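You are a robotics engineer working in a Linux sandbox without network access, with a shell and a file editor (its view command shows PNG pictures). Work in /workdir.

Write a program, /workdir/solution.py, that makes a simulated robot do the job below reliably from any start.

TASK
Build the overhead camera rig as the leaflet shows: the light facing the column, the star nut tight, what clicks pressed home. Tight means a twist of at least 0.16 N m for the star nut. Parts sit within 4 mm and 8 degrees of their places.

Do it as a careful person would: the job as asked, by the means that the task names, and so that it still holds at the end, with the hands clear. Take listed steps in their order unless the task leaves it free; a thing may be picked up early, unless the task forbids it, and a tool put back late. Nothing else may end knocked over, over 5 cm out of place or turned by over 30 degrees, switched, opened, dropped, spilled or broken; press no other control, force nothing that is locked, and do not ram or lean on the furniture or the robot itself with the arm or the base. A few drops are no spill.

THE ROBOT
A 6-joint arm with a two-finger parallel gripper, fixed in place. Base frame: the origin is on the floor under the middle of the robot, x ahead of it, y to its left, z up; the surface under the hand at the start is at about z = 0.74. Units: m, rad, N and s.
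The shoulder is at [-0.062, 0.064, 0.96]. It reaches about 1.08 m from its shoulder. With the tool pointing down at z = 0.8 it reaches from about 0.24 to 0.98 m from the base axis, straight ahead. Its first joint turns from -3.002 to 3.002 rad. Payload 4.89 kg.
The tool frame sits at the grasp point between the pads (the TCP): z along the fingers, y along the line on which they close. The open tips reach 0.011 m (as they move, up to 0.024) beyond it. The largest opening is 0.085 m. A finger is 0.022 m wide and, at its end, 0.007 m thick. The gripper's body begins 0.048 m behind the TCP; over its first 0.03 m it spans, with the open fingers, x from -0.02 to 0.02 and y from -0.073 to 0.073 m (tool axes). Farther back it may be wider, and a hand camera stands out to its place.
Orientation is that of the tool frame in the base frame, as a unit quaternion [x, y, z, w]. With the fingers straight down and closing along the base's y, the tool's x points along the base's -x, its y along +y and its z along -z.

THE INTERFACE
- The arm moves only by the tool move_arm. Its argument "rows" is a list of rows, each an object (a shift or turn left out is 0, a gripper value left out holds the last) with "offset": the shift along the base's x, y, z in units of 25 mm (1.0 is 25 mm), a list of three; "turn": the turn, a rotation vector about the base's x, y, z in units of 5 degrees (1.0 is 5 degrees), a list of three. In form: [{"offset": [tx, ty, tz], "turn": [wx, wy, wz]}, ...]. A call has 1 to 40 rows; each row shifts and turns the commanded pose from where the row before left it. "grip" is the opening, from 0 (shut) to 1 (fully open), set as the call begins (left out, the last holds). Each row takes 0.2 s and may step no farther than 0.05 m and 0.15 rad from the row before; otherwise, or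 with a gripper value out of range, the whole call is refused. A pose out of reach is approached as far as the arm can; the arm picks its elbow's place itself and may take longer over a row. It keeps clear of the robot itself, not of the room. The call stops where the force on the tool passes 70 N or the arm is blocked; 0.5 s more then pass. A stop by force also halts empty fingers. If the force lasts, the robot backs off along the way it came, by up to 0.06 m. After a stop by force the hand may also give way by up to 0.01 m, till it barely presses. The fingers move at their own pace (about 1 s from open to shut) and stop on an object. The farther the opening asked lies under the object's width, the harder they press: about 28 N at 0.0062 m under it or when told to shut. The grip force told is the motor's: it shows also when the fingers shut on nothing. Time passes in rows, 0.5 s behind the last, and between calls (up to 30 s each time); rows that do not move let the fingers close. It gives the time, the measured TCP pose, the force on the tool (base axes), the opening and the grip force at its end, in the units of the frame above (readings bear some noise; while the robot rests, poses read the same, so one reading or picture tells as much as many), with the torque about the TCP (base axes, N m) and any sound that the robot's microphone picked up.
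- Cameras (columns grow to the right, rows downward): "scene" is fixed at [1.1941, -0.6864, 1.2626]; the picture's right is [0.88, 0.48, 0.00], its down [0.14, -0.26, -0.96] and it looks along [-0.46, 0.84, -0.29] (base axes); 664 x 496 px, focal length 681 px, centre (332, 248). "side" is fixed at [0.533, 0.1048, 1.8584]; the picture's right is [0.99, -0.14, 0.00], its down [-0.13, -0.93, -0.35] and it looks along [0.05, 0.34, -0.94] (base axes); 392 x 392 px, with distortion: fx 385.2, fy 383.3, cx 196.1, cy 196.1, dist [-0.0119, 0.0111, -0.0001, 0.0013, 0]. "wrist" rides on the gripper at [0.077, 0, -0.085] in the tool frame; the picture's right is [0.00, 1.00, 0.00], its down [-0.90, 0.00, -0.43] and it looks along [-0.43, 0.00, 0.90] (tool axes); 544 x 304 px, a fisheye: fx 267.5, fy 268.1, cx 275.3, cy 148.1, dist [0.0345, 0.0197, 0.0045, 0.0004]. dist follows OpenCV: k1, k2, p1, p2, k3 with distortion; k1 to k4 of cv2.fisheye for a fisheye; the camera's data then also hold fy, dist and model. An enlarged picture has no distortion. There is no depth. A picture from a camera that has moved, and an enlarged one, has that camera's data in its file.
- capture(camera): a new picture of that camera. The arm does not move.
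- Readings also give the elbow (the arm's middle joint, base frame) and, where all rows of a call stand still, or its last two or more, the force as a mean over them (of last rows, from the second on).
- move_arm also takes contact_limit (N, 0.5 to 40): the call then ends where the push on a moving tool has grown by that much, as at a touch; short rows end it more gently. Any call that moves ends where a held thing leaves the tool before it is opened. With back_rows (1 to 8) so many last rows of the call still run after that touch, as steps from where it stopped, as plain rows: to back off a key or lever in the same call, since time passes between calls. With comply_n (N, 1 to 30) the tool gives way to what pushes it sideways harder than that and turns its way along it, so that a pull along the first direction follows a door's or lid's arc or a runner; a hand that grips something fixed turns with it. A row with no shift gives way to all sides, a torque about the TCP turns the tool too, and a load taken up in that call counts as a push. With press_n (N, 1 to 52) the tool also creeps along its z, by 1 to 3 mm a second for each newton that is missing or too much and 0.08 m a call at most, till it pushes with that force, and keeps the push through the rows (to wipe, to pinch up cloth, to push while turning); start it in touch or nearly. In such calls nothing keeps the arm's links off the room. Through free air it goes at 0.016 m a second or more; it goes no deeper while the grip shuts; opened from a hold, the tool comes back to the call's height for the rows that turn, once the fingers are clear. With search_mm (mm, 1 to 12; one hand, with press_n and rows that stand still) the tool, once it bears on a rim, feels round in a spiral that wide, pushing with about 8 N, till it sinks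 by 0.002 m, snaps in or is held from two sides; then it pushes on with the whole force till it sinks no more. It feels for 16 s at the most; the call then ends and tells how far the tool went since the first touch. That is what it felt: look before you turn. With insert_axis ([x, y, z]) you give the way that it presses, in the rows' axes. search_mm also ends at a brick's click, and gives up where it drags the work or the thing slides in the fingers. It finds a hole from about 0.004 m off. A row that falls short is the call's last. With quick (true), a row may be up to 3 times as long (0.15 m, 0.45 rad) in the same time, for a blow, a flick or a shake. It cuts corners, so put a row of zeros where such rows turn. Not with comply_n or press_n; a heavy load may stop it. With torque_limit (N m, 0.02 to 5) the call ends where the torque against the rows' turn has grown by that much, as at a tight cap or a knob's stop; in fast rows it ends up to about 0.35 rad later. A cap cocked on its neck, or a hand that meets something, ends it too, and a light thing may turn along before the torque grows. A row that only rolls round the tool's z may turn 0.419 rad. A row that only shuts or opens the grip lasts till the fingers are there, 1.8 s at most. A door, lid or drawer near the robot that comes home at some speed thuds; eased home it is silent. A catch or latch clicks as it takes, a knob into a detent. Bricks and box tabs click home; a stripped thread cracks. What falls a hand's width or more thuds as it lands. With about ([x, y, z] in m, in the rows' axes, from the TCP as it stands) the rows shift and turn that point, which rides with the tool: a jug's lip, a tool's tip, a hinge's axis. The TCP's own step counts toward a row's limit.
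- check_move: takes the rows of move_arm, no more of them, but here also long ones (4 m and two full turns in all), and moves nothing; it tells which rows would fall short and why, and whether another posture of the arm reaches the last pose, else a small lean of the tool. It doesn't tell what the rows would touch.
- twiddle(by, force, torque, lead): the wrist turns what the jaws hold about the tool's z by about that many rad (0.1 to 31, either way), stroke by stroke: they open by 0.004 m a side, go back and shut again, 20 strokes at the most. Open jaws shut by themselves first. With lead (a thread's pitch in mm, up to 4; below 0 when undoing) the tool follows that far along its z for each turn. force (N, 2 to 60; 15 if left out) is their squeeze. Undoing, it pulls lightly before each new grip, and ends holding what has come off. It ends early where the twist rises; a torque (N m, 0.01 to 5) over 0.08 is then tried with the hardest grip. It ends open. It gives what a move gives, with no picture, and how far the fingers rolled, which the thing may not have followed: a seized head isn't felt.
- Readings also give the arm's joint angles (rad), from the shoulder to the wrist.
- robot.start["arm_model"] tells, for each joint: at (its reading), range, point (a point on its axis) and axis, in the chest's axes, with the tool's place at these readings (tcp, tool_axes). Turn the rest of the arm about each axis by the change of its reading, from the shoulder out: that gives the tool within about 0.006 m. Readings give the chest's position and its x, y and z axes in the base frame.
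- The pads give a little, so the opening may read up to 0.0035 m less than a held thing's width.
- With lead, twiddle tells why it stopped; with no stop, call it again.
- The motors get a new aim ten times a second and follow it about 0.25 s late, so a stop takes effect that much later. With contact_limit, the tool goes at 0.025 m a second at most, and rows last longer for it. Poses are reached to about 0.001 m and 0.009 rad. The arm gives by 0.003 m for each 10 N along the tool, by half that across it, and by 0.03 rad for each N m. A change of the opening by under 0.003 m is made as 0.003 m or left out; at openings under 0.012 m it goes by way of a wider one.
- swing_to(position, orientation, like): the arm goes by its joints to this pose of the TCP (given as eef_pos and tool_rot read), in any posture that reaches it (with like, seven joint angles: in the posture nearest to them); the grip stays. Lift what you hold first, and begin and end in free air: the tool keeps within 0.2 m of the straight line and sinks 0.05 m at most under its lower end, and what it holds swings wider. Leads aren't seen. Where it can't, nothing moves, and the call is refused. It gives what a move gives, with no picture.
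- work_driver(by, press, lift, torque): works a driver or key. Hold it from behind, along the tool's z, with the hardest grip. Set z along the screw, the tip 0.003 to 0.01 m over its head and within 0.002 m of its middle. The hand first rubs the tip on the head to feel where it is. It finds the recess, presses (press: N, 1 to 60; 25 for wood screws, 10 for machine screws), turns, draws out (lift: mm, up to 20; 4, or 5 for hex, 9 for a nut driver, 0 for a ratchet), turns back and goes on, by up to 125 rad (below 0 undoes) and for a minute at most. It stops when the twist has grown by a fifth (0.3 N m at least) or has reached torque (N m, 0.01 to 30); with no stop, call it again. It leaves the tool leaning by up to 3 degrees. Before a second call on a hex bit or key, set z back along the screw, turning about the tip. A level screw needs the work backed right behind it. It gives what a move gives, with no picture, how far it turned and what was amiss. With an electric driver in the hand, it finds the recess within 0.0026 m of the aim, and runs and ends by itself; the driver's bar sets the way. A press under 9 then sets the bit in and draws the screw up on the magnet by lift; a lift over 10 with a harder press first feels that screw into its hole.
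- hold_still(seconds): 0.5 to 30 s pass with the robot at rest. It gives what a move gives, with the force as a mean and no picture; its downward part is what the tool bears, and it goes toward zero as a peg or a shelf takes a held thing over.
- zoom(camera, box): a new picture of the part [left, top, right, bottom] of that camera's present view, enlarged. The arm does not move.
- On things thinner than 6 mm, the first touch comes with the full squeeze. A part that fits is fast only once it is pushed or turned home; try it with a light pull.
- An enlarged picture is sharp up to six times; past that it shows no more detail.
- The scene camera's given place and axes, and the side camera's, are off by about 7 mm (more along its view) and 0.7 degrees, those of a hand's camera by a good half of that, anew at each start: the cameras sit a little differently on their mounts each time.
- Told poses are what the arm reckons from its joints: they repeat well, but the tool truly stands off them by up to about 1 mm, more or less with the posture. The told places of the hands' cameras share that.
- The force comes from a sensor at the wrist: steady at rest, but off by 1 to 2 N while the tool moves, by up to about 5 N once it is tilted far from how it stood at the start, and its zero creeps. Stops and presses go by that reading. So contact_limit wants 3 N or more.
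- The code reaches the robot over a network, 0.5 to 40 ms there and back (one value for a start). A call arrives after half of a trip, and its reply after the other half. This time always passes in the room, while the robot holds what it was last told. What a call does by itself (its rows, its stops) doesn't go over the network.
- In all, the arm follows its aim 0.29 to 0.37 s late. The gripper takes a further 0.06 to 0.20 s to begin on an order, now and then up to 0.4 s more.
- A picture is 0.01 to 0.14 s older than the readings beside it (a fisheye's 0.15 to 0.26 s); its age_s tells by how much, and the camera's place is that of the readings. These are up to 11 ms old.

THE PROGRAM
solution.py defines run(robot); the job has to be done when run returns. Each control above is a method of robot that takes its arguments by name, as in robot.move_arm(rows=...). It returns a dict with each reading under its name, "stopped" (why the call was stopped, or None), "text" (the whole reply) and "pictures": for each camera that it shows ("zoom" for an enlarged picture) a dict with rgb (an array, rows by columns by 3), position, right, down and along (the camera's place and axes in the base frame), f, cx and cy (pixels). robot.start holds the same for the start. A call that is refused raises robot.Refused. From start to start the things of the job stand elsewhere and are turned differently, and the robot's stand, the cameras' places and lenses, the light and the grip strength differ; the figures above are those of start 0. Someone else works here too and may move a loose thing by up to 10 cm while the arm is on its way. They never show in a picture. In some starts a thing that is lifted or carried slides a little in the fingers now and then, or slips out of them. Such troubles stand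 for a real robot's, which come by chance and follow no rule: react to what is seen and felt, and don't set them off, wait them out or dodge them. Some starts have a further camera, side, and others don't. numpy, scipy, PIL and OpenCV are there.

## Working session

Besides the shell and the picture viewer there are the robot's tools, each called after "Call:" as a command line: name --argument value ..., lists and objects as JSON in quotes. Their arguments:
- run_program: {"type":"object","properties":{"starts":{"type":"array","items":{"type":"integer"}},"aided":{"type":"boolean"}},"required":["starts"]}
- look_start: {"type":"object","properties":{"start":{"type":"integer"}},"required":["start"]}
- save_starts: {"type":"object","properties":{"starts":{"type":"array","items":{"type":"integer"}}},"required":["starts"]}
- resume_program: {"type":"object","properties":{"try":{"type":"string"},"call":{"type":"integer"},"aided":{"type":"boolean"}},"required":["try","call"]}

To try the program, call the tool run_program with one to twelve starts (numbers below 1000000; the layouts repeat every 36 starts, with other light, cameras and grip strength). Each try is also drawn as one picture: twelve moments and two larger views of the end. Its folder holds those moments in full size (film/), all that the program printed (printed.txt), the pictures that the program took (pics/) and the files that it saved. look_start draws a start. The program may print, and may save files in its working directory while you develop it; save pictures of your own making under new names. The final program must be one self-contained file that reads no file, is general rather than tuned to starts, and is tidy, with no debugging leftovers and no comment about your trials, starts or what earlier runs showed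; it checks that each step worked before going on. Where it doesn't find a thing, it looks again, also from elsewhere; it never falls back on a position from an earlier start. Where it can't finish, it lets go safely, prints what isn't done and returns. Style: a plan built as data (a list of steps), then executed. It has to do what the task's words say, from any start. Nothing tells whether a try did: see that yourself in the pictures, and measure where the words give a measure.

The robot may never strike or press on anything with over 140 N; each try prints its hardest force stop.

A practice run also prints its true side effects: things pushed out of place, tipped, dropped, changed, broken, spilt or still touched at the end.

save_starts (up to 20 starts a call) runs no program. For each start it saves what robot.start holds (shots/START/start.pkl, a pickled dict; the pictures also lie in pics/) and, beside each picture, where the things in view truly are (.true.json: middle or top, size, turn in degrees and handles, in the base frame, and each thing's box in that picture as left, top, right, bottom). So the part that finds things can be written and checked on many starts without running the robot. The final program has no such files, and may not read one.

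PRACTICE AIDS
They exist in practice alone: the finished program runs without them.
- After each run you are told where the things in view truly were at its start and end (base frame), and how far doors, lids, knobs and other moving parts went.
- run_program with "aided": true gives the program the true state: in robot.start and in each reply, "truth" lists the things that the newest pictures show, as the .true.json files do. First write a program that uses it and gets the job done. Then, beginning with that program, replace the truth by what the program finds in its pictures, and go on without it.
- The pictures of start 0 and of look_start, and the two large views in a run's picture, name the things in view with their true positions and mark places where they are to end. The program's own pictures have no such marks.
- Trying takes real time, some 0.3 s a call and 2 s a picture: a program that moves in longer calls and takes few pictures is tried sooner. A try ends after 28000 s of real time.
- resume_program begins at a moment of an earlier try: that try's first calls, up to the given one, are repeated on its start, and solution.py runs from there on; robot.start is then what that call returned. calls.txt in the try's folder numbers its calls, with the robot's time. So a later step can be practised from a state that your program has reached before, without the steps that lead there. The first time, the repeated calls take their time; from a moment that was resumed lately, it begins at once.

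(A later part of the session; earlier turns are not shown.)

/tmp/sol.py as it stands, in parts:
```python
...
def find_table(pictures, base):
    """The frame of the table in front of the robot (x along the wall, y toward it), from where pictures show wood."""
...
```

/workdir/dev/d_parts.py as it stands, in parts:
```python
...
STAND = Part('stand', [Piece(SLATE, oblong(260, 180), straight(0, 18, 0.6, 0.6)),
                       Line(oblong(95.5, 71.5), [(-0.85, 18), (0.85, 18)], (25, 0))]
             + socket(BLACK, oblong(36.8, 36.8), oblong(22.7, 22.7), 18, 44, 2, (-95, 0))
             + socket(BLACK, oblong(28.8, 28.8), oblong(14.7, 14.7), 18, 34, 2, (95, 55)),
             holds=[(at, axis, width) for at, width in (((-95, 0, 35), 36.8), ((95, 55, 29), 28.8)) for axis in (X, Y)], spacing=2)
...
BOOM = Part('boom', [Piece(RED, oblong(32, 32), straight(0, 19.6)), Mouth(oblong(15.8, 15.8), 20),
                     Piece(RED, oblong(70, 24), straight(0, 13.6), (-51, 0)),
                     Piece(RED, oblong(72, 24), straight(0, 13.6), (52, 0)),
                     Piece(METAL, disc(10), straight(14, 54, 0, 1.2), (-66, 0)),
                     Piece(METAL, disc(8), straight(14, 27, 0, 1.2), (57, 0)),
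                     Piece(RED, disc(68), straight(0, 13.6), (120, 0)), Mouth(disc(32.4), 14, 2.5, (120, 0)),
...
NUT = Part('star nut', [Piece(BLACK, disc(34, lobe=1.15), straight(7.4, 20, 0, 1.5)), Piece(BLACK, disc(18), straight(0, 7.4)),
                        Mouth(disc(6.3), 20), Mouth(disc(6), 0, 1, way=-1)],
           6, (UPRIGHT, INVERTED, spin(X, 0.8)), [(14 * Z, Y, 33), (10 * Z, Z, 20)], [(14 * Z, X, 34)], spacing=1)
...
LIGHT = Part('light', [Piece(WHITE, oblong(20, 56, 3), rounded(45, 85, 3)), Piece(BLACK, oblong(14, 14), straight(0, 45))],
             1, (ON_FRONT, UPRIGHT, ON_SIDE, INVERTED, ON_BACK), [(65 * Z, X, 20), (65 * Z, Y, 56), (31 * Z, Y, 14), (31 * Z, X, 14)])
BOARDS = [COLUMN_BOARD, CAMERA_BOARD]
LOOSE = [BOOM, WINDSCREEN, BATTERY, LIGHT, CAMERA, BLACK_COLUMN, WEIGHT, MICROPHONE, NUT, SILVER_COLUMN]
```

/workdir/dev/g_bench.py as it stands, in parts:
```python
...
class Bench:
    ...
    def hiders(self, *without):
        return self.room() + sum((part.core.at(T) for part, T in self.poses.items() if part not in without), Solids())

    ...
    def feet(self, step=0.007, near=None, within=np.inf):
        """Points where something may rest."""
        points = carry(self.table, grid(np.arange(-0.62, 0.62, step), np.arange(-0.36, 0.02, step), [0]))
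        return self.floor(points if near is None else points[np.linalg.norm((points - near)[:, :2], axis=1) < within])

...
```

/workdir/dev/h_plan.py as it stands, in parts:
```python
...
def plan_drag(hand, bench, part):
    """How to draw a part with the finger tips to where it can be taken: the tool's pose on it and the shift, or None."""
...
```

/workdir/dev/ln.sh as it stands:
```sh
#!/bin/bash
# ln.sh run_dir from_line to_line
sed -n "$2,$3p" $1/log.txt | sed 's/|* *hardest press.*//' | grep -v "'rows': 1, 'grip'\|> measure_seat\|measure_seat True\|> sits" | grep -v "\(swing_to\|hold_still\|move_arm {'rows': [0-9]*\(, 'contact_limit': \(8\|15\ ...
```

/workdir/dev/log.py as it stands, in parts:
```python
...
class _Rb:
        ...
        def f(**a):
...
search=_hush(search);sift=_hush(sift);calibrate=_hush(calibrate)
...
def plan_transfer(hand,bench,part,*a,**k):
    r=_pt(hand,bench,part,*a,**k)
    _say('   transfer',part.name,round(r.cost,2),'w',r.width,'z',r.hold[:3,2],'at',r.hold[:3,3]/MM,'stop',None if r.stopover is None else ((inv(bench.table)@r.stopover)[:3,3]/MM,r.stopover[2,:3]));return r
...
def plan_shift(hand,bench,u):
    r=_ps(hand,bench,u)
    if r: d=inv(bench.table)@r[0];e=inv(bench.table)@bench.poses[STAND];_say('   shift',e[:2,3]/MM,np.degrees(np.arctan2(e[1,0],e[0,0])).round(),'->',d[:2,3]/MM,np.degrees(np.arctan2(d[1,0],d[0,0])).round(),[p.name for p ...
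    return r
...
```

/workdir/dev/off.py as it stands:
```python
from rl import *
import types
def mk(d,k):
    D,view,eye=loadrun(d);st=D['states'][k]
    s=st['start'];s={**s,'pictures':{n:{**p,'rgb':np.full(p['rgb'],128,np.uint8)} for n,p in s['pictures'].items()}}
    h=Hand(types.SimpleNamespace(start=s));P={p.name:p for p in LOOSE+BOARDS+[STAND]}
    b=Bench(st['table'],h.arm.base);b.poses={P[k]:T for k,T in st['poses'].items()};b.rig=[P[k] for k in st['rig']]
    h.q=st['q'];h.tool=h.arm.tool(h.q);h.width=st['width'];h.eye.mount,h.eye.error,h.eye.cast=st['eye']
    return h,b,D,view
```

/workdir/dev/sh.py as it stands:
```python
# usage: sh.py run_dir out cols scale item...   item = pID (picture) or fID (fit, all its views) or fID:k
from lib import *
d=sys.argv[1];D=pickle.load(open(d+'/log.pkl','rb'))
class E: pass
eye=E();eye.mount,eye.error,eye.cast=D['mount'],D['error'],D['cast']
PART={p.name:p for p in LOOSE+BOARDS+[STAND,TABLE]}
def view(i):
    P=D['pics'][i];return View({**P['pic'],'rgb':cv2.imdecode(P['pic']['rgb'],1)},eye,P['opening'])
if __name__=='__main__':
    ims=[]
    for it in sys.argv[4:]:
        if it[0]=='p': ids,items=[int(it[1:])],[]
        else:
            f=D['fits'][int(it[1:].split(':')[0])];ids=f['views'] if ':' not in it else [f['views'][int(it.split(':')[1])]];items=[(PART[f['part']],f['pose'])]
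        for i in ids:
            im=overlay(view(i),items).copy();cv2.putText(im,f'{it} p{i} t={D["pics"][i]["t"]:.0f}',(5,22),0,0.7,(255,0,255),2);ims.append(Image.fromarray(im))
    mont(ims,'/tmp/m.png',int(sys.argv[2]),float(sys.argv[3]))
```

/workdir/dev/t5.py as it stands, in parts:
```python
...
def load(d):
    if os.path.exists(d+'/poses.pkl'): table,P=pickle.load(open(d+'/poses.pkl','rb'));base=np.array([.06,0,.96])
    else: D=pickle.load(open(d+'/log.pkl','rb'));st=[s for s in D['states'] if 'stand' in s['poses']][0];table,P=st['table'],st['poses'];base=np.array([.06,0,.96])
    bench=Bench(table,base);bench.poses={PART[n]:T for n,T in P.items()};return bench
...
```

Call:
run_program --starts '[12,2,4,5,6,8,9,10,11,13,14,15]'

```text
start 12: the program did not end by itself; ended at 64 s after 39 calls; force stops 0; side effects: none; picture: runs/035_start12/film.png
truly, at the start (base frame, m): slate stand middle [0.351, -0.512, 0.762], turned -130.0 degrees; red boom middle [0.476, -0.205, 0.775], turned -135.0 degrees; counterweight middle [0.693, -0.308, 0.754], turned -3.0 degrees; small camera middle [0.122, -0.618, 0.779], turned 87.0 degrees; black column middle [0.624, -0.283, 0.806], turned -135.0 degrees; silver column middle [0.554, -0.354, 0.798], turned -135.0 degrees; star nut middle [0.633, -0.394, 0.75], turned 59.0 degrees; battery pack middle [0.016, -0.669, 0.759], turned 26.0 degrees; microphone middle [0.139, -0.835, 0.759], turned 67.0 degrees; foam windscreen middle [0.025, -0.81, 0.768], turned 148.0 degrees; video light middle [0.107, -0.772, 0.758], turned 158.0 degrees; column board middle [0.533, -0.262, 0.748], turned -135.0 degrees; gas cartridge middle [0.618, 0.184, 0.774], turned -135.0 degrees; cartridge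 rest middle [0.621, 0.181, 0.748], turned -135.0 degrees
truly, at the end (base frame, m): slate stand middle [0.351, -0.512, 0.762], turned -130.0 degrees; red boom middle [0.476, -0.205, 0.775], turned -135.0 degrees; counterweight middle [0.693, -0.308, 0.754], turned -3.0 degrees; small camera middle [0.122, -0.618, 0.779], turned 87.0 degrees; black column middle [0.624, -0.283, 0.806], turned -135.0 degrees; silver column middle [0.554, -0.354, 0.798], turned -135.0 degrees; star nut middle [0.633, -0.394, 0.75], turned 59.0 degrees; battery pack middle [0.016, -0.669, 0.759], turned 26.0 degrees; microphone middle [0.139, -0.835, 0.759], turned 67.0 degrees; foam windscreen middle [0.025, -0.81, 0.768], turned 148.0 degrees; video light middle [0.107, -0.772, 0.758], turned 158.0 degrees; leaflet middle [0.432, -0.593, 1.05], turned -135.0 degrees; column board middle [0.533, -0.262, 0.748], turned -135.0 degrees

start 2: the program ran to its end; ended at 1719 s after 810 calls; force stops 0; side effects: none; picture: runs/035_start2/film.png
truly, at the start (base frame, m): slate stand middle [0.536, 0.476, 0.762], turned -40.0 degrees; red boom middle [0.197, 0.728, 0.775], turned 151.0 degrees; counterweight middle [0.389, 0.745, 0.762], turned 13.0 degrees; small camera middle [0.631, 0.178, 0.779], turned -34.0 degrees; black column middle [0.339, 0.758, 0.806], turned -45.0 degrees; silver column middle [0.409, 0.687, 0.798], turned -45.0 degrees; star nut middle [0.314, 0.825, 0.758], turned -30.0 degrees; battery pack middle [0.691, 0.255, 0.759], turned -43.0 degrees; microphone middle [0.481, 0.29, 0.751], turned -62.0 degrees; foam windscreen middle [0.824, 0.067, 0.758], turned -97.0 degrees; video light middle [0.861, 0.22, 0.759], turned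 44.0 degrees; leaflet middle [0.628, 0.538, 1.05], turned -45.0 degrees; column board middle [0.317, 0.666, 0.748], turned -45.0 degrees; camera board middle [0.717, 0.198, 0.748], turned -46.0 degrees
truly, at the end (base frame, m): slate stand middle [0.525, 0.468, 0.762], turned -45.0 degrees; red boom middle [0.482, 0.511, 0.945], turned -44.0 degrees; counterweight middle [0.411, 0.579, 0.948], turned -6.0 degrees; small camera middle [0.543, 0.451, 0.937], turned 136.0 degrees; black column middle [0.458, 0.535, 0.816], turned -133.0 degrees; silver column middle [0.458, 0.534, 0.904], turned -44.0 degrees; star nut middle [0.458, 0.534, 0.949], turned 23.0 degrees; battery pack middle [0.544, 0.45, 0.974], turned -45.0 degrees; microphone middle [0.499, 0.494, 0.961], turned -138.0 degrees; foam windscreen middle [0.5, 0.493, 0.993], turned 44.0 degrees; video light middle [0.631, 0.44, 0.801], turned -45.0 degrees; leaflet middle [0.628, 0.538, 1.05], turned -45.0 degrees; camera board middle [0.717, 0.198, 0.748], turned -46.0 degrees
the windscreen did not find its way in
cpu 167

start 4: the program did not end by itself; ended at 69 s after 39 calls; force stops 0; side effects: none; picture: runs/035_start4/film.png
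truly, at the start (base frame, m): slate stand middle [0.635, 0.394, 0.762], turned -48.0 degrees; red boom middle [0.359, 0.518, 0.775], turned -46.0 degrees; counterweight middle [0.364, 0.674, 0.762], turned 142.0 degrees; small camera middle [0.905, 0.255, 0.771], turned 138.0 degrees; black column middle [0.441, 0.664, 0.806], turned -46.0 degrees; silver column middle [0.51, 0.592, 0.798], turned -46.0 degrees; star nut middle [0.427, 0.563, 0.758], turned -177.0 degrees; battery pack middle [0.656, 0.091, 0.756], turned -173.0 degrees; microphone middle [0.493, 0.328, 0.751], turned 71.0 degrees; foam windscreen middle [0.798, 0.048, 0.768], turned 19.0 degrees; video light middle [0.833, 0.128, 0.758], turned 125.0 degrees; column board middle [0.417, 0.573, 0.748], turned -46.0 degrees; leaflet middle [0.699, 0.467, 1.05], turned -45.0 degrees
truly, at the end (base frame, m): slate stand middle [0.635, 0.394, 0.762], turned -48.0 degrees; red boom middle [0.359, 0.518, 0.775], turned -46.0 degrees; counterweight middle [0.364, 0.674, 0.762], turned 142.0 degrees; small camera middle [0.905, 0.255, 0.771], turned 138.0 degrees; black column middle [0.441, 0.664, 0.806], turned -46.0 degrees; silver column middle [0.51, 0.592, 0.798], turned -46.0 degrees; star nut middle [0.427, 0.563, 0.758], turned -177.0 degrees; battery pack middle [0.656, 0.091, 0.756], turned -173.0 degrees; microphone middle [0.493, 0.328, 0.751], turned 71.0 degrees; foam windscreen middle [0.798, 0.048, 0.768], turned 19.0 degrees; video light middle [0.833, 0.128, 0.758], turned 125.0 degrees; leaflet middle [0.699, 0.467, 1.05], turned -45.0 degrees; column board middle [0.417, 0.573, 0.748], turned -46.0 degrees; camera board middle [0.796, 0.14, 0.748], turned -45.0 degrees

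start 5: the program ran to its end; ended at 1737 s after 781 calls; force stops 0; side effects: none; picture: runs/035_start5/film.png
truly, at the start (base frame, m): slate stand middle [0.583, 0.422, 0.762], turned 51.0 degrees; red boom middle [0.34, 0.555, 0.775], turned -43.0 degrees; counterweight middle [0.355, 0.678, 0.762], turned -1.0 degrees; small camera middle [0.715, 0.199, 0.779], turned 147.0 degrees; black column middle [0.412, 0.706, 0.806], turned -43.0 degrees; silver column middle [0.486, 0.638, 0.798], turned -43.0 degrees; star nut middle [0.514, 0.691, 0.75], turned 15.0 degrees; battery pack middle [0.897, 0.144, 0.759], turned 143.0 degrees; microphone middle [0.8, 0.099, 0.759], turned 174.0 degrees; foam windscreen middle [0.719, 0.298, 0.76], turned 25.0 degrees; video light middle [0.916, 0.242, 0.758], turned 165.0 degrees
truly, at the end (base frame, m): slate stand middle [0.602, 0.396, 0.762], turned 63.0 degrees; red boom middle [0.573, 0.342, 0.945], turned 66.0 degrees; counterweight middle [0.532, 0.252, 0.948], turned -43.0 degrees; small camera middle [0.608, 0.42, 0.937], turned -115.0 degrees; black column middle [0.559, 0.311, 0.816], turned -115.0 degrees; silver column middle [0.559, 0.311, 0.904], turned -115.0 degrees; star nut middle [0.559, 0.311, 0.949], turned -46.0 degrees; battery pack middle [0.609, 0.421, 0.974], turned -115.0 degrees; microphone middle [0.583, 0.364, 0.961], turned -35.0 degrees; foam windscreen middle [0.583, 0.365, 0.992], turned 24.0 degrees; video light middle [0.596, 0.505, 0.801], turned 63.0 degrees; leaflet middle [0.734, 0.503, 1.05], turned -45.0 degrees; column board middle [0.395, 0.614, 0.748], turned -43.0 degrees
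the star nut has moved
there is no free way
cpu 204

start 6: the program ran to its end; ended at 1498 s after 728 calls; force stops 0; side effects: none; picture: runs/035_start6/film.png
truly, at the start (base frame, m): slate stand middle [0.598, 0.542, 0.762], turned -48.0 degrees; red boom middle [0.256, 0.735, 0.775], turned -40.0 degrees; counterweight middle [0.316, 0.846, 0.762], turned -156.0 degrees; small camera middle [0.773, 0.278, 0.779], turned -137.0 degrees; black column middle [0.375, 0.803, 0.806], turned -45.0 degrees; silver column middle [0.445, 0.732, 0.798], turned -45.0 degrees; star nut middle [0.472, 0.451, 0.75], turned 109.0 degrees; battery pack middle [0.855, 0.205, 0.759], turned -120.0 degrees; microphone middle [0.911, 0.351, 0.754], turned 46.0 degrees; foam windscreen middle [0.988, 0.292, 0.76], turned -144.0 degrees; video light middle [0.588, 0.319, 0.75], turned -89.0 degrees; camera board middle [0.781, 0.276, 0.748], turned -44.0 degrees; leaflet middle [0.699, 0.609, 1.05], turned -45.0 degrees
truly, at the end (base frame, m): slate stand middle [0.61, 0.534, 0.762], turned -60.0 degrees; red boom middle [0.58, 0.587, 0.945], turned -59.0 degrees; counterweight middle [0.529, 0.672, 0.948], turned -179.0 degrees; small camera middle [0.624, 0.514, 0.937], turned -59.0 degrees; black column middle [0.563, 0.617, 0.816], turned -148.0 degrees; silver column middle [0.563, 0.616, 0.904], turned -58.0 degrees; star nut middle [0.563, 0.616, 0.949], turned 132.0 degrees; battery pack middle [0.625, 0.513, 0.974], turned -60.0 degrees; microphone middle [0.592, 0.567, 0.961], turned -164.0 degrees; foam windscreen middle [0.593, 0.566, 0.992], turned -138.0 degrees; video light middle [0.705, 0.479, 0.8], turned -60.0 degrees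; leaflet middle [0.699, 0.609, 1.05], turned -45.0 degrees; camera board middle [0.781, 0.276, 0.748], turned -44.0 degrees
the fingers did not get hold of the stand
cpu 124

start 8: the program ran to its end; ended at 1619 s after 833 calls; force stops 0; side effects: none; picture: runs/035_start8/film.png
truly, at the start (base frame, m): slate stand middle [0.431, 0.426, 0.762], turned 140.0 degrees; red boom middle [0.236, 0.645, 0.775], turned -46.0 degrees; counterweight middle [0.217, 0.818, 0.759], turned -45.0 degrees; small camera middle [0.748, 0.338, 0.779], turned 104.0 degrees; black column middle [0.318, 0.791, 0.806], turned -46.0 degrees; silver column middle [0.387, 0.719, 0.798], turned -46.0 degrees; star nut middle [0.47, 0.587, 0.75], turned 85.0 degrees; battery pack middle [0.62, 0.449, 0.751], turned -58.0 degrees; microphone middle [0.701, 0.269, 0.759], turned 68.0 degrees; foam windscreen middle [0.647, 0.257, 0.768], turned -51.0 degrees; video light middle [0.815, 0.248, 0.758], turned 75.0 degrees; gas cartridge middle [-0.184, 0.759, 0.774], turned -45.0 degrees; cartridge rest middle [-0.181, 0.762, 0.748], turned -45.0 degrees; gas knob middle [-0.301, 0.643, 0.75], turned -45.0 degrees; column board middle [0.295, 0.7, 0.748], turned -46.0 degrees
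truly, at the end (base frame, m): slate stand middle [0.432, 0.426, 0.762], turned 140.0 degrees; red boom middle [0.477, 0.386, 0.945], turned 140.0 degrees; counterweight middle [0.553, 0.322, 0.948], turned 11.0 degrees; small camera middle [0.411, 0.443, 0.937], turned 140.0 degrees; black column middle [0.504, 0.365, 0.816], turned -130.0 degrees; silver column middle [0.504, 0.365, 0.904], turned -130.0 degrees; star nut middle [0.504, 0.365, 0.949], turned -32.0 degrees; battery pack middle [0.41, 0.443, 0.976], turned -40.0 degrees; microphone middle [0.459, 0.402, 0.961], turned -67.0 degrees; foam windscreen middle [0.459, 0.403, 0.993], turned -29.0 degrees; video light middle [0.324, 0.447, 0.801], turned 139.0 degrees; leaflet middle [0.593, 0.573, 1.05], turned -45.0 degrees; column board middle [0.295, 0.7, 0.748], turned -46.0 degrees
the counterweight does not sit
the camera does not sit
the boom is not in its place
cpu 155

start 9: the program ran to its end; ended at 1687 s after 806 calls; force stops 0; side effects: none; picture: runs/035_start9/film.png
truly, at the start (base frame, m): slate stand middle [0.677, 0.489, 0.762], turned -51.0 degrees; red boom middle [0.337, 0.605, 0.775], turned -47.0 degrees; counterweight middle [0.356, 0.823, 0.758], turned -78.0 degrees; small camera middle [1.015, 0.239, 0.779], turned 96.0 degrees; black column middle [0.421, 0.75, 0.806], turned -47.0 degrees; silver column middle [0.489, 0.676, 0.798], turned -47.0 degrees; star nut middle [0.486, 0.791, 0.75], turned -44.0 degrees; battery pack middle [0.754, 0.171, 0.757], turned 107.0 degrees; microphone middle [0.932, 0.315, 0.759], turned -14.0 degrees; foam windscreen middle [0.828, 0.13, 0.768], turned -137.0 degrees; video light middle [0.971,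 0.144, 0.753], turned -44.0 degrees; column board middle [0.396, 0.659, 0.748], turned -47.0 degrees
truly, at the end (base frame, m): slate stand middle [0.619, 0.435, 0.762], turned -31.0 degrees; red boom middle [0.567, 0.467, 0.945], turned -28.0 degrees; counterweight middle [0.48, 0.514, 0.948], turned -26.0 degrees; small camera middle [0.643, 0.427, 0.937], turned 151.0 degrees; black column middle [0.537, 0.483, 0.816], turned -29.0 degrees; silver column middle [0.537, 0.483, 0.904], turned -118.0 degrees; star nut middle [0.537, 0.483, 0.949], turned -21.0 degrees; battery pack middle [0.643, 0.426, 0.974], turned 151.0 degrees; microphone middle [0.588, 0.456, 0.961], turned -122.0 degrees; foam windscreen middle [0.589, 0.455, 0.992], turned -111.0 degrees; video light middle [0.729, 0.434, 0.801], turned -30.0 degrees; leaflet middle [0.735, 0.573, 1.05], turned -45.0 degrees
the light has left the fingers
cpu 166

start 10: the program ran to its end; ended at 2050 s after 984 calls; force stops 0; side effects: none; picture: runs/035_start10/film.png
truly, at the start (base frame, m): slate stand middle [0.591, 0.403, 0.762], turned -41.0 degrees; red boom middle [0.32, 0.524, 0.775], turned -47.0 degrees; counterweight middle [0.411, 0.382, 0.754], turned 56.0 degrees; small camera middle [0.498, 0.284, 0.771], turned -4.0 degrees; black column middle [0.354, 0.695, 0.806], turned -45.0 degrees; silver column middle [0.425, 0.625, 0.798], turned -45.0 degrees; star nut middle [0.371, 0.765, 0.75], turned 67.0 degrees; battery pack middle [0.879, 0.264, 0.751], turned 45.0 degrees; microphone middle [0.673, 0.154, 0.759], turned -68.0 degrees; foam windscreen middle [0.951, 0.213, 0.76], turned -20.0 degrees; video light middle [0.837, 0.103, 0.76],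 turned -45.0 degrees; leaflet middle [0.664, 0.503, 1.05], turned -45.0 degrees
truly, at the end (base frame, m): slate stand middle [0.547, 0.371, 0.762], turned -28.0 degrees; red boom middle [0.494, 0.4, 0.945], turned -27.0 degrees; counterweight middle [0.406, 0.445, 0.948], turned 76.0 degrees; small camera middle [0.57, 0.361, 0.937], turned -28.0 degrees; black column middle [0.463, 0.415, 0.816], turned -27.0 degrees; silver column middle [0.463, 0.415, 0.904], turned -27.0 degrees; star nut middle [0.463, 0.415, 0.949], turned 40.0 degrees; battery pack middle [0.571, 0.36, 0.974], turned 152.0 degrees; microphone middle [0.515, 0.389, 0.961], turned -130.0 degrees; foam windscreen middle [0.516, 0.388, 0.992], turned 19.0 degrees; video light middle [0.657, 0.376, 0.801], turned -28.0 degrees; camera board middle [0.752, 0.177, 0.748], turned -45.0 degrees; lemon oil bottle middle [0.909, -0.199, 0.806], turned -45.0 degrees; chilli oil bottle middle [0.969, -0.139, 0.806], turned -45.0 degrees; dome nut middle [0.849, -0.259, 0.758], turned -45.0 degrees
the star nut has moved
cpu 212

start 11: the program did not end by itself; ended at 75 s after 38 calls; force stops 0; side effects: none; picture: runs/035_start11/film.png
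truly, at the start (base frame, m): slate stand middle [0.598, 0.477, 0.762], turned -53.0 degrees; red boom middle [0.269, 0.605, 0.775], turned -33.0 degrees; counterweight middle [0.277, 0.756, 0.762], turned -93.0 degrees; small camera middle [0.519, 0.332, 0.771], turned 23.0 degrees; black column middle [0.372, 0.771, 0.806], turned -45.0 degrees; silver column middle [0.443, 0.7, 0.798], turned -45.0 degrees; star nut middle [0.397, 0.471, 0.75], turned 163.0 degrees; battery pack middle [0.844, 0.132, 0.756], turned -14.0 degrees; microphone middle [0.876, 0.359, 0.751], turned 145.0 degrees; foam windscreen middle [0.785, 0.083, 0.765], turned 121.0 degrees; video light middle [0.59, 0.242, 0.759], turned 133.0 degrees; leaflet middle [0.664, 0.573, 1.05], turned -45.0 degrees
truly, at the end (base frame, m): slate stand middle [0.598, 0.477, 0.762], turned -53.0 degrees; red boom middle [0.269, 0.605, 0.775], turned -33.0 degrees; counterweight middle [0.277, 0.756, 0.762], turned -93.0 degrees; small camera middle [0.519, 0.332, 0.771], turned 23.0 degrees; black column middle [0.372, 0.771, 0.806], turned -45.0 degrees; silver column middle [0.443, 0.7, 0.798], turned -45.0 degrees; star nut middle [0.397, 0.471, 0.75], turned 163.0 degrees; battery pack middle [0.844, 0.132, 0.756], turned -14.0 degrees; microphone middle [0.876, 0.359, 0.751], turned 145.0 degrees; foam windscreen middle [0.785, 0.083, 0.765], turned 121.0 degrees; video light middle [0.59, 0.242, 0.759], turned 133.0 degrees; leaflet middle [0.664, 0.573, 1.05], turned -45.0 degrees; camera board middle [0.759, 0.241, 0.748], turned -47.0 degrees; column board middle [0.351, 0.679, 0.748], turned -45.0 degrees

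start 13: the program ran to its end; ended at 1601 s after 754 calls; force stops 0; side effects: none; picture: runs/035_start13/film.png
truly, at the start (base frame, m): slate stand middle [0.607, 0.371, 0.762], turned 126.0 degrees; red boom middle [0.323, 0.544, 0.775], turned -55.0 degrees; counterweight middle [0.44, 0.572, 0.762], turned 157.0 degrees; small camera middle [1.019, 0.117, 0.771], turned 46.0 degrees; black column middle [0.427, 0.689, 0.806], turned -44.0 degrees; silver column middle [0.498, 0.619, 0.798], turned -44.0 degrees; star nut middle [0.489, 0.719, 0.75], turned -164.0 degrees; battery pack middle [0.876, 0.236, 0.759], turned -97.0 degrees; microphone middle [0.717, 0.172, 0.759], turned 140.0 degrees; foam windscreen middle [0.835, 0.171, 0.768], turned 16.0 degrees; video light middle [0.729, 0.225, 0.758], turned -151.0 degrees; gas cartridge middle [-0.042, 0.689, 0.774], turned -45.0 degrees; gas knob middle [-0.159, 0.572, 0.75], turned -45.0 degrees; cartridge rest middle [-0.04, 0.692, 0.748], turned -45.0 degrees
truly, at the end (base frame, m): slate stand middle [0.607, 0.371, 0.762], turned 126.0 degrees; red boom middle [0.642, 0.321, 0.945], turned 126.0 degrees; counterweight middle [0.701, 0.241, 0.948], turned 121.0 degrees; small camera middle [0.592, 0.39, 0.937], turned 127.0 degrees; black column middle [0.663, 0.294, 0.816], turned -55.0 degrees; silver column middle [0.663, 0.294, 0.904], turned -55.0 degrees; star nut middle [0.663, 0.294, 0.949], turned 132.0 degrees; battery pack middle [0.591, 0.391, 0.975], turned -53.0 degrees; microphone middle [0.628, 0.341, 0.961], turned -127.0 degrees; foam windscreen middle [0.628, 0.341, 0.992], turned 26.0 degrees; video light middle [0.507, 0.416, 0.801], turned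 126.0 degrees; leaflet middle [0.735, 0.503, 1.05], turned -45.0 degrees; camera board middle [0.817, 0.177, 0.748], turned -42.0 degrees
cpu 161

start 14: the program ran to its end; ended at 1545 s after 730 calls; force stops 0; side effects: none; picture: runs/035_start14/film.png
truly, at the start (base frame, m): slate stand middle [0.593, 0.491, 0.762], turned -47.0 degrees; red boom middle [0.323, 0.875, 0.772], turned 31.0 degrees; counterweight middle [0.518, 0.67, 0.761], turned 88.0 degrees; small camera middle [0.742, 0.57, 0.771], turned -11.0 degrees; black column middle [0.437, 0.84, 0.806], turned -49.0 degrees; silver column middle [0.503, 0.765, 0.798], turned -49.0 degrees; star nut middle [0.372, 0.63, 0.758], turned -131.0 degrees; battery pack middle [0.94, 0.369, 0.759], turned -24.0 degrees; microphone middle [0.803, 0.205, 0.759], turned 6.0 degrees; foam windscreen middle [0.826, 0.37, 0.768], turned 167.0 degrees; video light middle [0.915, 0.229, 0.755], turned -45.0 degrees; gas cartridge middle [-0.042, 0.83, 0.774], turned -45.0 degrees; column board middle [0.41, 0.75, 0.748], turned -49.0 degrees
truly, at the end (base frame, m): slate stand middle [0.593, 0.491, 0.762], turned -46.0 degrees; red boom middle [0.552, 0.536, 0.945], turned -45.0 degrees; counterweight middle [0.481, 0.605, 0.948], turned 101.0 degrees; small camera middle [0.613, 0.476, 0.937], turned -44.0 degrees; black column middle [0.527, 0.56, 0.816], turned -135.0 degrees; silver column middle [0.527, 0.56, 0.904], turned -45.0 degrees; star nut middle [0.527, 0.559, 0.949], turned -95.0 degrees; battery pack middle [0.613, 0.475, 0.974], turned -44.0 degrees; microphone middle [0.569, 0.519, 0.961], turned -148.0 degrees; foam windscreen middle [0.569, 0.518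, 0.992], turned -171.0 degrees; video light middle [0.698, 0.459, 0.801], turned -46.0 degrees; camera board middle [0.828, 0.318, 0.748], turned -45.0 degrees; lemon oil bottle middle [0.98, -0.058, 0.806], turned -45.0 degrees; chilli oil bottle middle [1.04, 0.002, 0.806], turned -45.0 degrees; dome nut middle [0.92, -0.118, 0.758], turned -45.0 degrees
the windscreen does not sit
cpu 140

start 15: the program ran to its end; ended at 1835 s after 989 calls; force stops 0; side effects: none; picture: runs/035_start15/film.png
truly, at the start (base frame, m): slate stand middle [0.59, 0.499, 0.762], turned -39.0 degrees; red boom middle [0.268, 0.695, 0.775], turned -67.0 degrees; counterweight middle [0.411, 0.464, 0.754], turned -154.0 degrees; small camera middle [0.658, 0.331, 0.768], turned 51.0 degrees; black column middle [0.381, 0.783, 0.806], turned -44.0 degrees; silver column middle [0.453, 0.714, 0.798], turned -44.0 degrees; star nut middle [0.468, 0.399, 0.75], turned 113.0 degrees; battery pack middle [0.761, 0.101, 0.759], turned 24.0 degrees; microphone middle [0.526, 0.346, 0.751], turned 77.0 degrees; foam windscreen middle [0.825, 0.385, 0.76], turned 26.0 degrees; video light middle [0.964, 0.226, 0.753], turned -28.0 degrees; leaflet middle [0.664, 0.573, 1.05], turned -45.0 degrees; column board middle [0.361, 0.691, 0.748], turned -44.0 degrees
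truly, at the end (base frame, m): slate stand middle [0.549, 0.46, 0.762], turned -38.0 degrees; red boom middle [0.501, 0.497, 0.945], turned -38.0 degrees; counterweight middle [0.423, 0.558, 0.948], turned -115.0 degrees; small camera middle [0.569, 0.445, 0.937], turned -38.0 degrees; black column middle [0.474, 0.518, 0.816], turned -129.0 degrees; silver column middle [0.474, 0.518, 0.904], turned -38.0 degrees; star nut middle [0.474, 0.518, 0.949], turned 148.0 degrees; battery pack middle [0.569, 0.444, 0.975], turned 142.0 degrees; microphone middle [0.52, 0.482, 0.961], turned -73.0 degrees; foam windscreen middle [0.521, 0.482, 0.992], turned 47.0 degrees; video light middle [0.659, 0.446, 0.801], turned -38.0 degrees; column board middle [0.361, 0.691, 0.748], turned -44.0 degrees; gas cartridge middle [-0.113, 0.759, 0.774], turned -45.0 degrees
cpu 207
```

```bash
cd /workdir; for s in 12 4 11; do ls -la runs/035_start$s | tail -n +4; cat runs/035_start$s/printed.txt; tail -n 3 runs/035_start$s/calls.txt | cut -c1-200; tail -n 5 runs/035_start$s/log.txt | cut -c1-200; done; sed -n 36,46p runs/035_start2/calls.txt | cut -c1-100; free -m
```

```text
-rw-r--r--  1 agent agent     701 Jan  1  1970 calls.txt
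drwxr-xr-x  2 agent agent    4096 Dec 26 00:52 film
-rw-r--r--  1 agent agent 1343131 Jan  1  1970 film.png
drwxr-xr-x  2 agent agent    4096 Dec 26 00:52 pics
-rw-r--r--  1 agent agent       0 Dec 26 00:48 printed.txt
-rw-r--r--  1 agent agent  131409 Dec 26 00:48 solution.py
37 63.0 s move_arm
38 64.1 s hold_still
39 64.1 s zoom
-rw-r--r--  1 agent agent     701 Jan  1  1970 calls.txt
drwxr-xr-x  2 agent agent    4096 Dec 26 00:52 film
-rw-r--r--  1 agent agent 1539212 Jan  1  1970 film.png
drwxr-xr-x  2 agent agent    4096 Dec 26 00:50 pics
-rw-r--r--  1 agent agent       0 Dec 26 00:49 printed.txt
-rw-r--r--  1 agent agent  131409 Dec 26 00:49 solution.py
37 67.8 s move_arm
38 68.8 s hold_still
39 68.8 s zoom
-rw-r--r--  1 agent agent     685 Jan  1  1970 calls.txt
drwxr-xr-x  2 agent agent    4096 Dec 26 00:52 film
-rw-r--r--  1 agent agent 1525079 Jan  1  1970 film.png
drwxr-xr-x  2 agent agent    4096 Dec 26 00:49 pics
-rw-r--r--  1 agent agent       0 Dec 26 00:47 printed.txt
-rw-r--r--  1 agent agent  131409 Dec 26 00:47 solution.py
36 73.7 s move_arm
37 74.7 s hold_still
38 74.7 s zoom
36 65.4 s hold_still
37 65.4 s zoom
38 67.5 s move_arm
39 68.8 s hold_still
40 69.0 s zoom
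41 72.7 s move_arm
42 75.6 s move_arm
43 76.9 s hold_still
44 77.2 s zoom
45 92.5 s move_arm
46 96.6 s move_arm
               total        used        free      shared  buff/cache   available
Mem:            3984         383        3336          13         500        3600
Swap:              0           0           0tail: cannot open 'runs/035_start12/log.txt' for reading: No such file or directory
tail: cannot open 'runs/035_start4/log.txt' for reading: No such file or directory
tail: cannot open 'runs/035_start11/log.txt' for reading: No such file or directory
```

```bash
cd /workdir; cat dev/rl.py; cat dev/c_shape.py | sed -n 1,75p; cat > dev/q.py <<'E'
from off import *
import tracemalloc,resource
print('rss',resource.getrusage(0).ru_maxrss//1024)
h,b,D,view=mk('runs/035_start14',1)
V=[view(i) for i in range(7)]
print('rss',resource.getrusage(0).ru_maxrss//1024)
tracemalloc.start()
def m(name,f):
    tracemalloc.reset_peak();c=tracemalloc.get_traced_memory()[0];t=time.time();r=f();a,p=tracemalloc.get_traced_memory();print(name,(p-c)>>20,(a-c)>>20,f'{time.time()-t:.1f}s');return r
st=pickle.load(open('shots/14/start.pkl','rb'))
m('table',lambda:find_table([st['pictures']['scene'],st['pictures']['wrist']],b.base))
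m('stand',lambda:search(STAND,V,b.feet(0.008,b.table[:3,3],0.5),h.rng,count=3))
for p in BOARDS: m(p.name,lambda:search(p,V,b.feet(0.012),h.rng,b.hiders(*LOOSE,*BOARDS),count=4))
for p in LOOSE: m(p.name,lambda:search(p,V,b.feet(),h.rng,b.hiders(*LOOSE)))
m('shift',lambda:plan_shift(h,b,3))
m('light',lambda:plan_transfer(h,b,LIGHT,True))
m('boom',lambda:plan_transfer(h,b,BOOM,True))
m('drag',lambda:plan_drag(h,b,NUT))
print('rss',resource.getrusage(0).ru_maxrss//1024)
E
python3 dev/q.py
```

```text
import sys;sys.argv=['x','runs/033_start1']
from lib import *
class E: pass
def loadrun(d):
    D=pickle.load(open(d+'/log.pkl','rb'));eye=E();eye.mount,eye.error,eye.cast=D['mount'],D['error'],D['cast']
    return D,(lambda i:View({**D['pics'][i]['pic'],'rgb':cv2.imdecode(D['pics'][i]['pic']['rgb'],1)},eye,D['pics'][i]['opening'])),eye
def mk(z,d=36,top=40.5,ins=7.3,sh=30): return Part('w',[Piece(BLUE,disc(d),straight(0,z-.3)),Piece(BLUE,disc(d),[(0,z+.3),(0,sh),(ins,top)]),Mouth(disc(16.6),0,2,way=-1)],ROUND)
if __name__=='__main__':
  S=[]
  for d in ('runs/033_start1','runs/033_start12','runs/033_start0'):
    D,view,eye=loadrun(d);f=[f for f in D['fits'] if f['part']=='windscreen' and len(f['views'])==3][0];S.append((f['pose'],[view(i) for i in f['views']]))
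  for z in (17,18,19,20,21,22,23):
    P=mk(z);print(z,[round(refine(P,T,V,blurs=FINE,tie=leeway(.7,.5)).quality,2) for T,V in S])
# ---------------------------------------------------------------- shapes

class Solids:
    """Boxes and upright cylinders, each with its own pose, for distances and lines of sight."""

    def __init__(self, poses=(), halves=(), rounds=()):
        self.poses, self.halves = np.reshape(poses, (-1, 4, 4)), np.reshape(halves, (-1, 3))
        self.rounds = np.asarray(rounds, bool)

    @staticmethod
    def box(low, high):
        low, high = np.asarray(low, float), np.asarray(high, float)
        return Solids(pose(None, (low + high) / 2), (high - low) / 2, [False])

    def __add__(self, other):
        return Solids(*(np.concatenate([getattr(self, k), getattr(other, k)]) for k in ('poses', 'halves', 'rounds')))

    def at(self, T):
        return Solids(T @ self.poses, self.halves, self.rounds)

    def grown(self, margin):
        return Solids(self.poses, self.halves + margin, self.rounds)

    def distance(self, points, reach=0.1):
        """Signed distance of points (..., 3) to the nearest solid, capped at reach."""
        flat = points.reshape(-1, 3)
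        nearest = np.full(len(flat), reach)
        low, high = flat.min(axis=0, initial=np.inf) - reach, flat.max(axis=0, initial=-np.inf) + reach
        for T, half, is_round in zip(self.poses, self.halves, self.rounds):
            span = np.abs(T[:3, :3]) @ half
            if (T[:3, 3] - span > high).any() or (T[:3, 3] + span < low).any():
                continue
            x, y, z = np.abs(T[:3, :3].T @ flat.T - (T[:3, 3] @ T[:3, :3])[:, None])
            a, c = (np.hypot(x, y) if is_round else x) - half[0], z - half[2]
            b = np.full_like(a, -1) if is_round else y - half[1]
            outside = np.sqrt(np.maximum(a, 0) ** 2 + np.maximum(b, 0) ** 2 + np.maximum(c, 0) ** 2)
            np.minimum(nearest, outside + np.minimum(np.maximum(np.maximum(a, b), c), 0), out=nearest)
        return nearest.reshape(points.shape[:-1])

    def between(self, point, radius, eyes):
        """The solids that may stand between a ball and any of the eyes."""
        if not len(self.poses):
            return self
        sights = np.linspace(point, eyes, 20).reshape(-1, 3)
        outside = np.maximum(np.abs(carry(inv(self.poses), sights)) - self.halves[:, None], 0)
        near = np.linalg.norm(outside, axis=-1).min(axis=1) < radius
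        return Solids(self.poses[near], self.halves[near], self.rounds[near])

    def hide(self, points, eye):
        """Which points (n, 3) are hidden from the eye."""
        if not len(self.poses) or not len(points):
            return np.zeros(len(points), bool)
        back = inv(self.poses)
        start = carry(back, points)
        ray = carry(back, eye[None]) - start
        ray[np.abs(ray) < 1e-9] = 1e-9
        a, b = (-self.halves[:, None] - start) / ray, (self.halves[:, None] - start) / ray
        enter, leave = np.minimum(a, b).max(axis=-1), np.maximum(a, b).min(axis=-1)
        if self.rounds.any():
            s, r = start[self.rounds, :, :2], ray[self.rounds, :, :2]
            rr = (r * r).sum(axis=-1)
            middle = -(s * r).sum(axis=-1) / rr
            square = middle ** 2 - ((s * s).sum(axis=-1) - self.halves[self.rounds, :1] ** 2) / rr
            chord = np.where(square > 0, np.sqrt(np.abs(square)), -1)
            enter[self.rounds] = np.maximum(enter[self.rounds], middle - chord)
            leave[self.rounds] = np.minimum(leave[self.rounds], middle + chord)
        return (np.maximum(enter, 0) < np.minimum(leave, 1)).any(axis=0)


def oblong(length, width, radius=0):
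    """Outline of a rectangle, as a function of how far it is drawn in."""
    corners = np.array([(1, 1), (-1, 1), (-1, -1), (1, -1)])
    if not radius:
        return lambda inset: corners * (np.array([length, width]) / 2 - inset)
    a = np.radians(np.arange(4)[:, None] * 90 + np.linspace(0, 90, 5)).ravel()
rss 89
rss 155
table 53 0 0.6s
stand 103 59 2.9s
column board 33 0 1.7s
camera board 32 0 1.8s
boom 339 0 12.4s
windscreen 6 0 1.2s
battery 10 0 1.1s
light 160 0 4.8s
camera 30 0 2.4s
black column 58 0 2.0s
counterweight 34 0 2.0s
microphone 41 0 2.3s
star nut 20 0 1.6s
silver column 51 0 2.5s
shift 21 0 3.7s
light 85 0 20.4s
boom 85 0 16.1s
drag 28 0 4.3s
rss 605
```

```bash
cd /workdir; for s in 2 5 6 8 10 14; do echo "== $s"; grep -n "Setback" runs/035_start$s/log.txt | cut -c1-120; done; n=$(grep -n "Setback in take" runs/035_start6/log.txt | head -1 | cut -d: -f1); dev/ln.sh runs/035_start6 $((n-10)) $((n+25))
```

```text
== 2
585:1356.4 ! Setback in lower the windscreen did not find its way in
586:1356.4 ! Setback in advance the windscreen did not find its way in
== 5
253: 582.1 ! Setback in take the star nut has moved
254: 582.1 ! Setback in advance the star nut has moved
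619:1416.2 ! Setback in set_down there is no free way
620:1416.2 ! Setback in advance there is no free way
== 6
43: 138.7 ! Setback in take the fingers did not get hold of the stand
44: 138.7 ! Setback in advance the fingers did not get hold of the stand
== 8
376: 842.4 ! Setback in advance the counterweight does not sit
429: 942.0 ! Setback in advance the camera does not sit
442: 992.1 ! Setback in advance the boom is not in its place
== 10
462:1074.2 ! Setback in take the star nut has moved
463:1074.2 ! Setback in secure the star nut has moved
464:1074.2 ! Setback in advance the star nut has moved
== 14
527:1214.8 ! Setback in advance the windscreen does not sit
 121.8 fit 11 stand [15,16] q=0.48 n=402 moved [0.02 0.04 -0.21] [-0.06 0.06 0.02] at [587.89 572.06 761.79] tilt 0.1
 121.8 shift [-23.47 -107.78] -9 -> [-23.47 -122.78] -23 []
 121.8 > take stand #60
 132.4 fit 12 stand [17] q=0.23 n=176 moved [1.28 0.34 0.37] [-0.1 0.05 0.27] at [605.64 549.61 762.47] tilt 0.2
 132.4 fit 13 stand [17] q=0.23 n=176 moved [0.05 0.05 -0.01] [0.02 0.05 0.06] at [605.69 549.66 762.46] tilt 0.2
 135.8 #66 {8,cl: 6} [543.4 621.9 806.1] F [0 0.5 1.6] w 0.0511 0.2 STOP5 
 138.7 ! Setback in take the fingers did not get hold of the stand
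 138.7 ! Setback in advance the fingers did not get hold of the stand
 138.7 = state 2 call 68
 138.7 > advance black column #68
 150.7 fit 14 stand [18,19] q=0.13 n=298 moved [-0 0 -0.] [-0 0 -0.] at [605.64 549.61 762.47] tilt 0.2
 150.7 follow stand False [0 0 0.]
 150.7 > measure_stand #75
 162.8 fit 15 stand [20,21] q=0.37 n=417 moved [-1.01 1.42 -0.05] [-0.01 0.1 0.09] at [604.59 550.96 761.95] tilt 0.1
 162.8 fit 16 stand [20,21] q=0.81 n=449 moved [0.07 0.01 0.06] [-0.03 0.13 -0.01] at [623.19 525.53 762.06] tilt 0.1
 162.8 fit 17 stand [20,21] q=0.43 n=384 moved [0.03 0.05 -0.08] [-0.03 0.1 -0.] at [609.44 544.33 761.92] tilt 0.1
 180.2 fit 18 stand [22,23,24] q=0.60 n=560 moved [0 0 0.] [-0 0 0.] at [623.9 525.38 762.11] tilt 0.2
 180.2 follow stand True [0.71 -0.15 0.04]
 180.2 shift [7.28 -110.87] -9 -> [-17.72 -125.87] -23 []
 180.2 > take stand #91
 196.4 fit 19 stand [25] q=0.67 n=174 moved [-0.7 -0.28 0.49] [-0.07 0.17 0.09] at [623.2 525.1 762.6] tilt 0.3
 196.4 fit 20 stand [25] q=0.67 n=174 moved [0.02 0.01 -0.01] [-0 0.02 0.01] at [623.22 525.12 762.59] tilt 0.3
 208 #100 {25,cl: 35} [559.7 615.4 787.5] F [5.8 -10.7 5.] w 0.0394 34.8 
```

```bash
cd /workdir; dev/ln.sh runs/035_start6 1 33; python3 dev/sh.py runs/035_start6 4 0.6 f11 f12 f16
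```

```text
 0 = state 0 call 0
 0 > explore #0
 35.6 fit 0 table [0,1,2,3,4,5,6] q=0.44 n=1011 moved [-7.11 -1.16 0.46] [-0.03 0.04 -0.] at [593.93 500.88 739.46] tilt 0.0
 65.4 fit 1 table [0,1,2,3,4,5,6] q=0.48 n=1012 moved [-2.82 1.9 3.35] [-0.26 0.26 0.04] at [591.11 502.78 742.81] tilt 0.4
 65.4 fit 2 column board [0,1,2,3,4,5,6] q=0.67 n=635 moved [-0.01 -0.02 -0.11] [0.02 0.1 -0.01] at [351.94 710.3 747.89] tilt 0.1
 65.4 fit 3 camera board [0,1,2,3,4,5,6] q=0.68 n=778 moved [0.01 -0.01 -0.2] [0.08 0.14 0.] at [779.3 277.15 747.8] tilt 0.2
 65.4 > identify #37
 65.4 fit 4 black column [0,1,2,3,4,5,6] q=0.24 n=195 moved [-4.66 1.04 -0.49] [-0.33 -1.34 0.75] at [528.41 614.36 815.59] tilt 1.3
 65.4 fit 5 light [0,1,2,3,4,5,6] q=0.13 n=403 moved [-3.22 -0.29 -5.87] [1.83 -0.28 1.37] at [698.41 509.56 794.52] tilt 1.8
 65.4 poses {stan: [597,543,762],colu: [352,710,748],came: [771,279,780],ligh: [586,320,751],boom: [255,734,776],batt: [854,206,759],blac: [374,803,807],star: [470,451,752],micr: [909,352,753],coun: [
 65.4 = state 1 call 37
 65.4 > advance black column #37
 75.3 fit 6 stand [12,13] q=0.52 n=375 moved [-0 0 0.] [-0 -0 0.] at [596.66 543.46 762.68] tilt 0.2
 75.3 follow stand True [-0.29 0.43 0.65]
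 75.3 shift [-24.75 -117.31] -3 -> [-24.75 -117.31] -17 []
 75.3 > take stand #43
 93.5 fit 7 stand [14] q=0.68 n=176 moved [0.03 -0.93 -0.23] [-0.08 0.31 0.07] at [596.68 542.53 762.44] tilt 0.3
 93.5 fit 8 stand [14] q=0.68 n=176 moved [0.02 0.02 -0.01] [-0 0.02 0.01] at [596.7 542.55 762.43] tilt 0.3
 106.2 #51 {25,cl: 35} [547.7 625.1 786.8] F [-4.6 -2.6 1.1] w 0.0394 34.9 
 110.2 > measure_stand #53
 121.8 fit 9 stand [15,16] q=0.28 n=443 moved [2.87 1.93 0.16] [-0.05 0.05 3.07] at [601.17 547.46 762.16] tilt 0.1
 121.8 fit 10 stand [15,16] q=0.78 n=444 moved [0.14 -0.03 0.1] [-0.09 0.07 0.] at [604.36 549.27 762.1] tilt 0.1
 121.8 fit 11 stand [15,16] q=0.48 n=402 moved [0.02 0.04 -0.21] [-0.06 0.06 0.02] at [587.89 572.06 761.79] tilt 0.1
```

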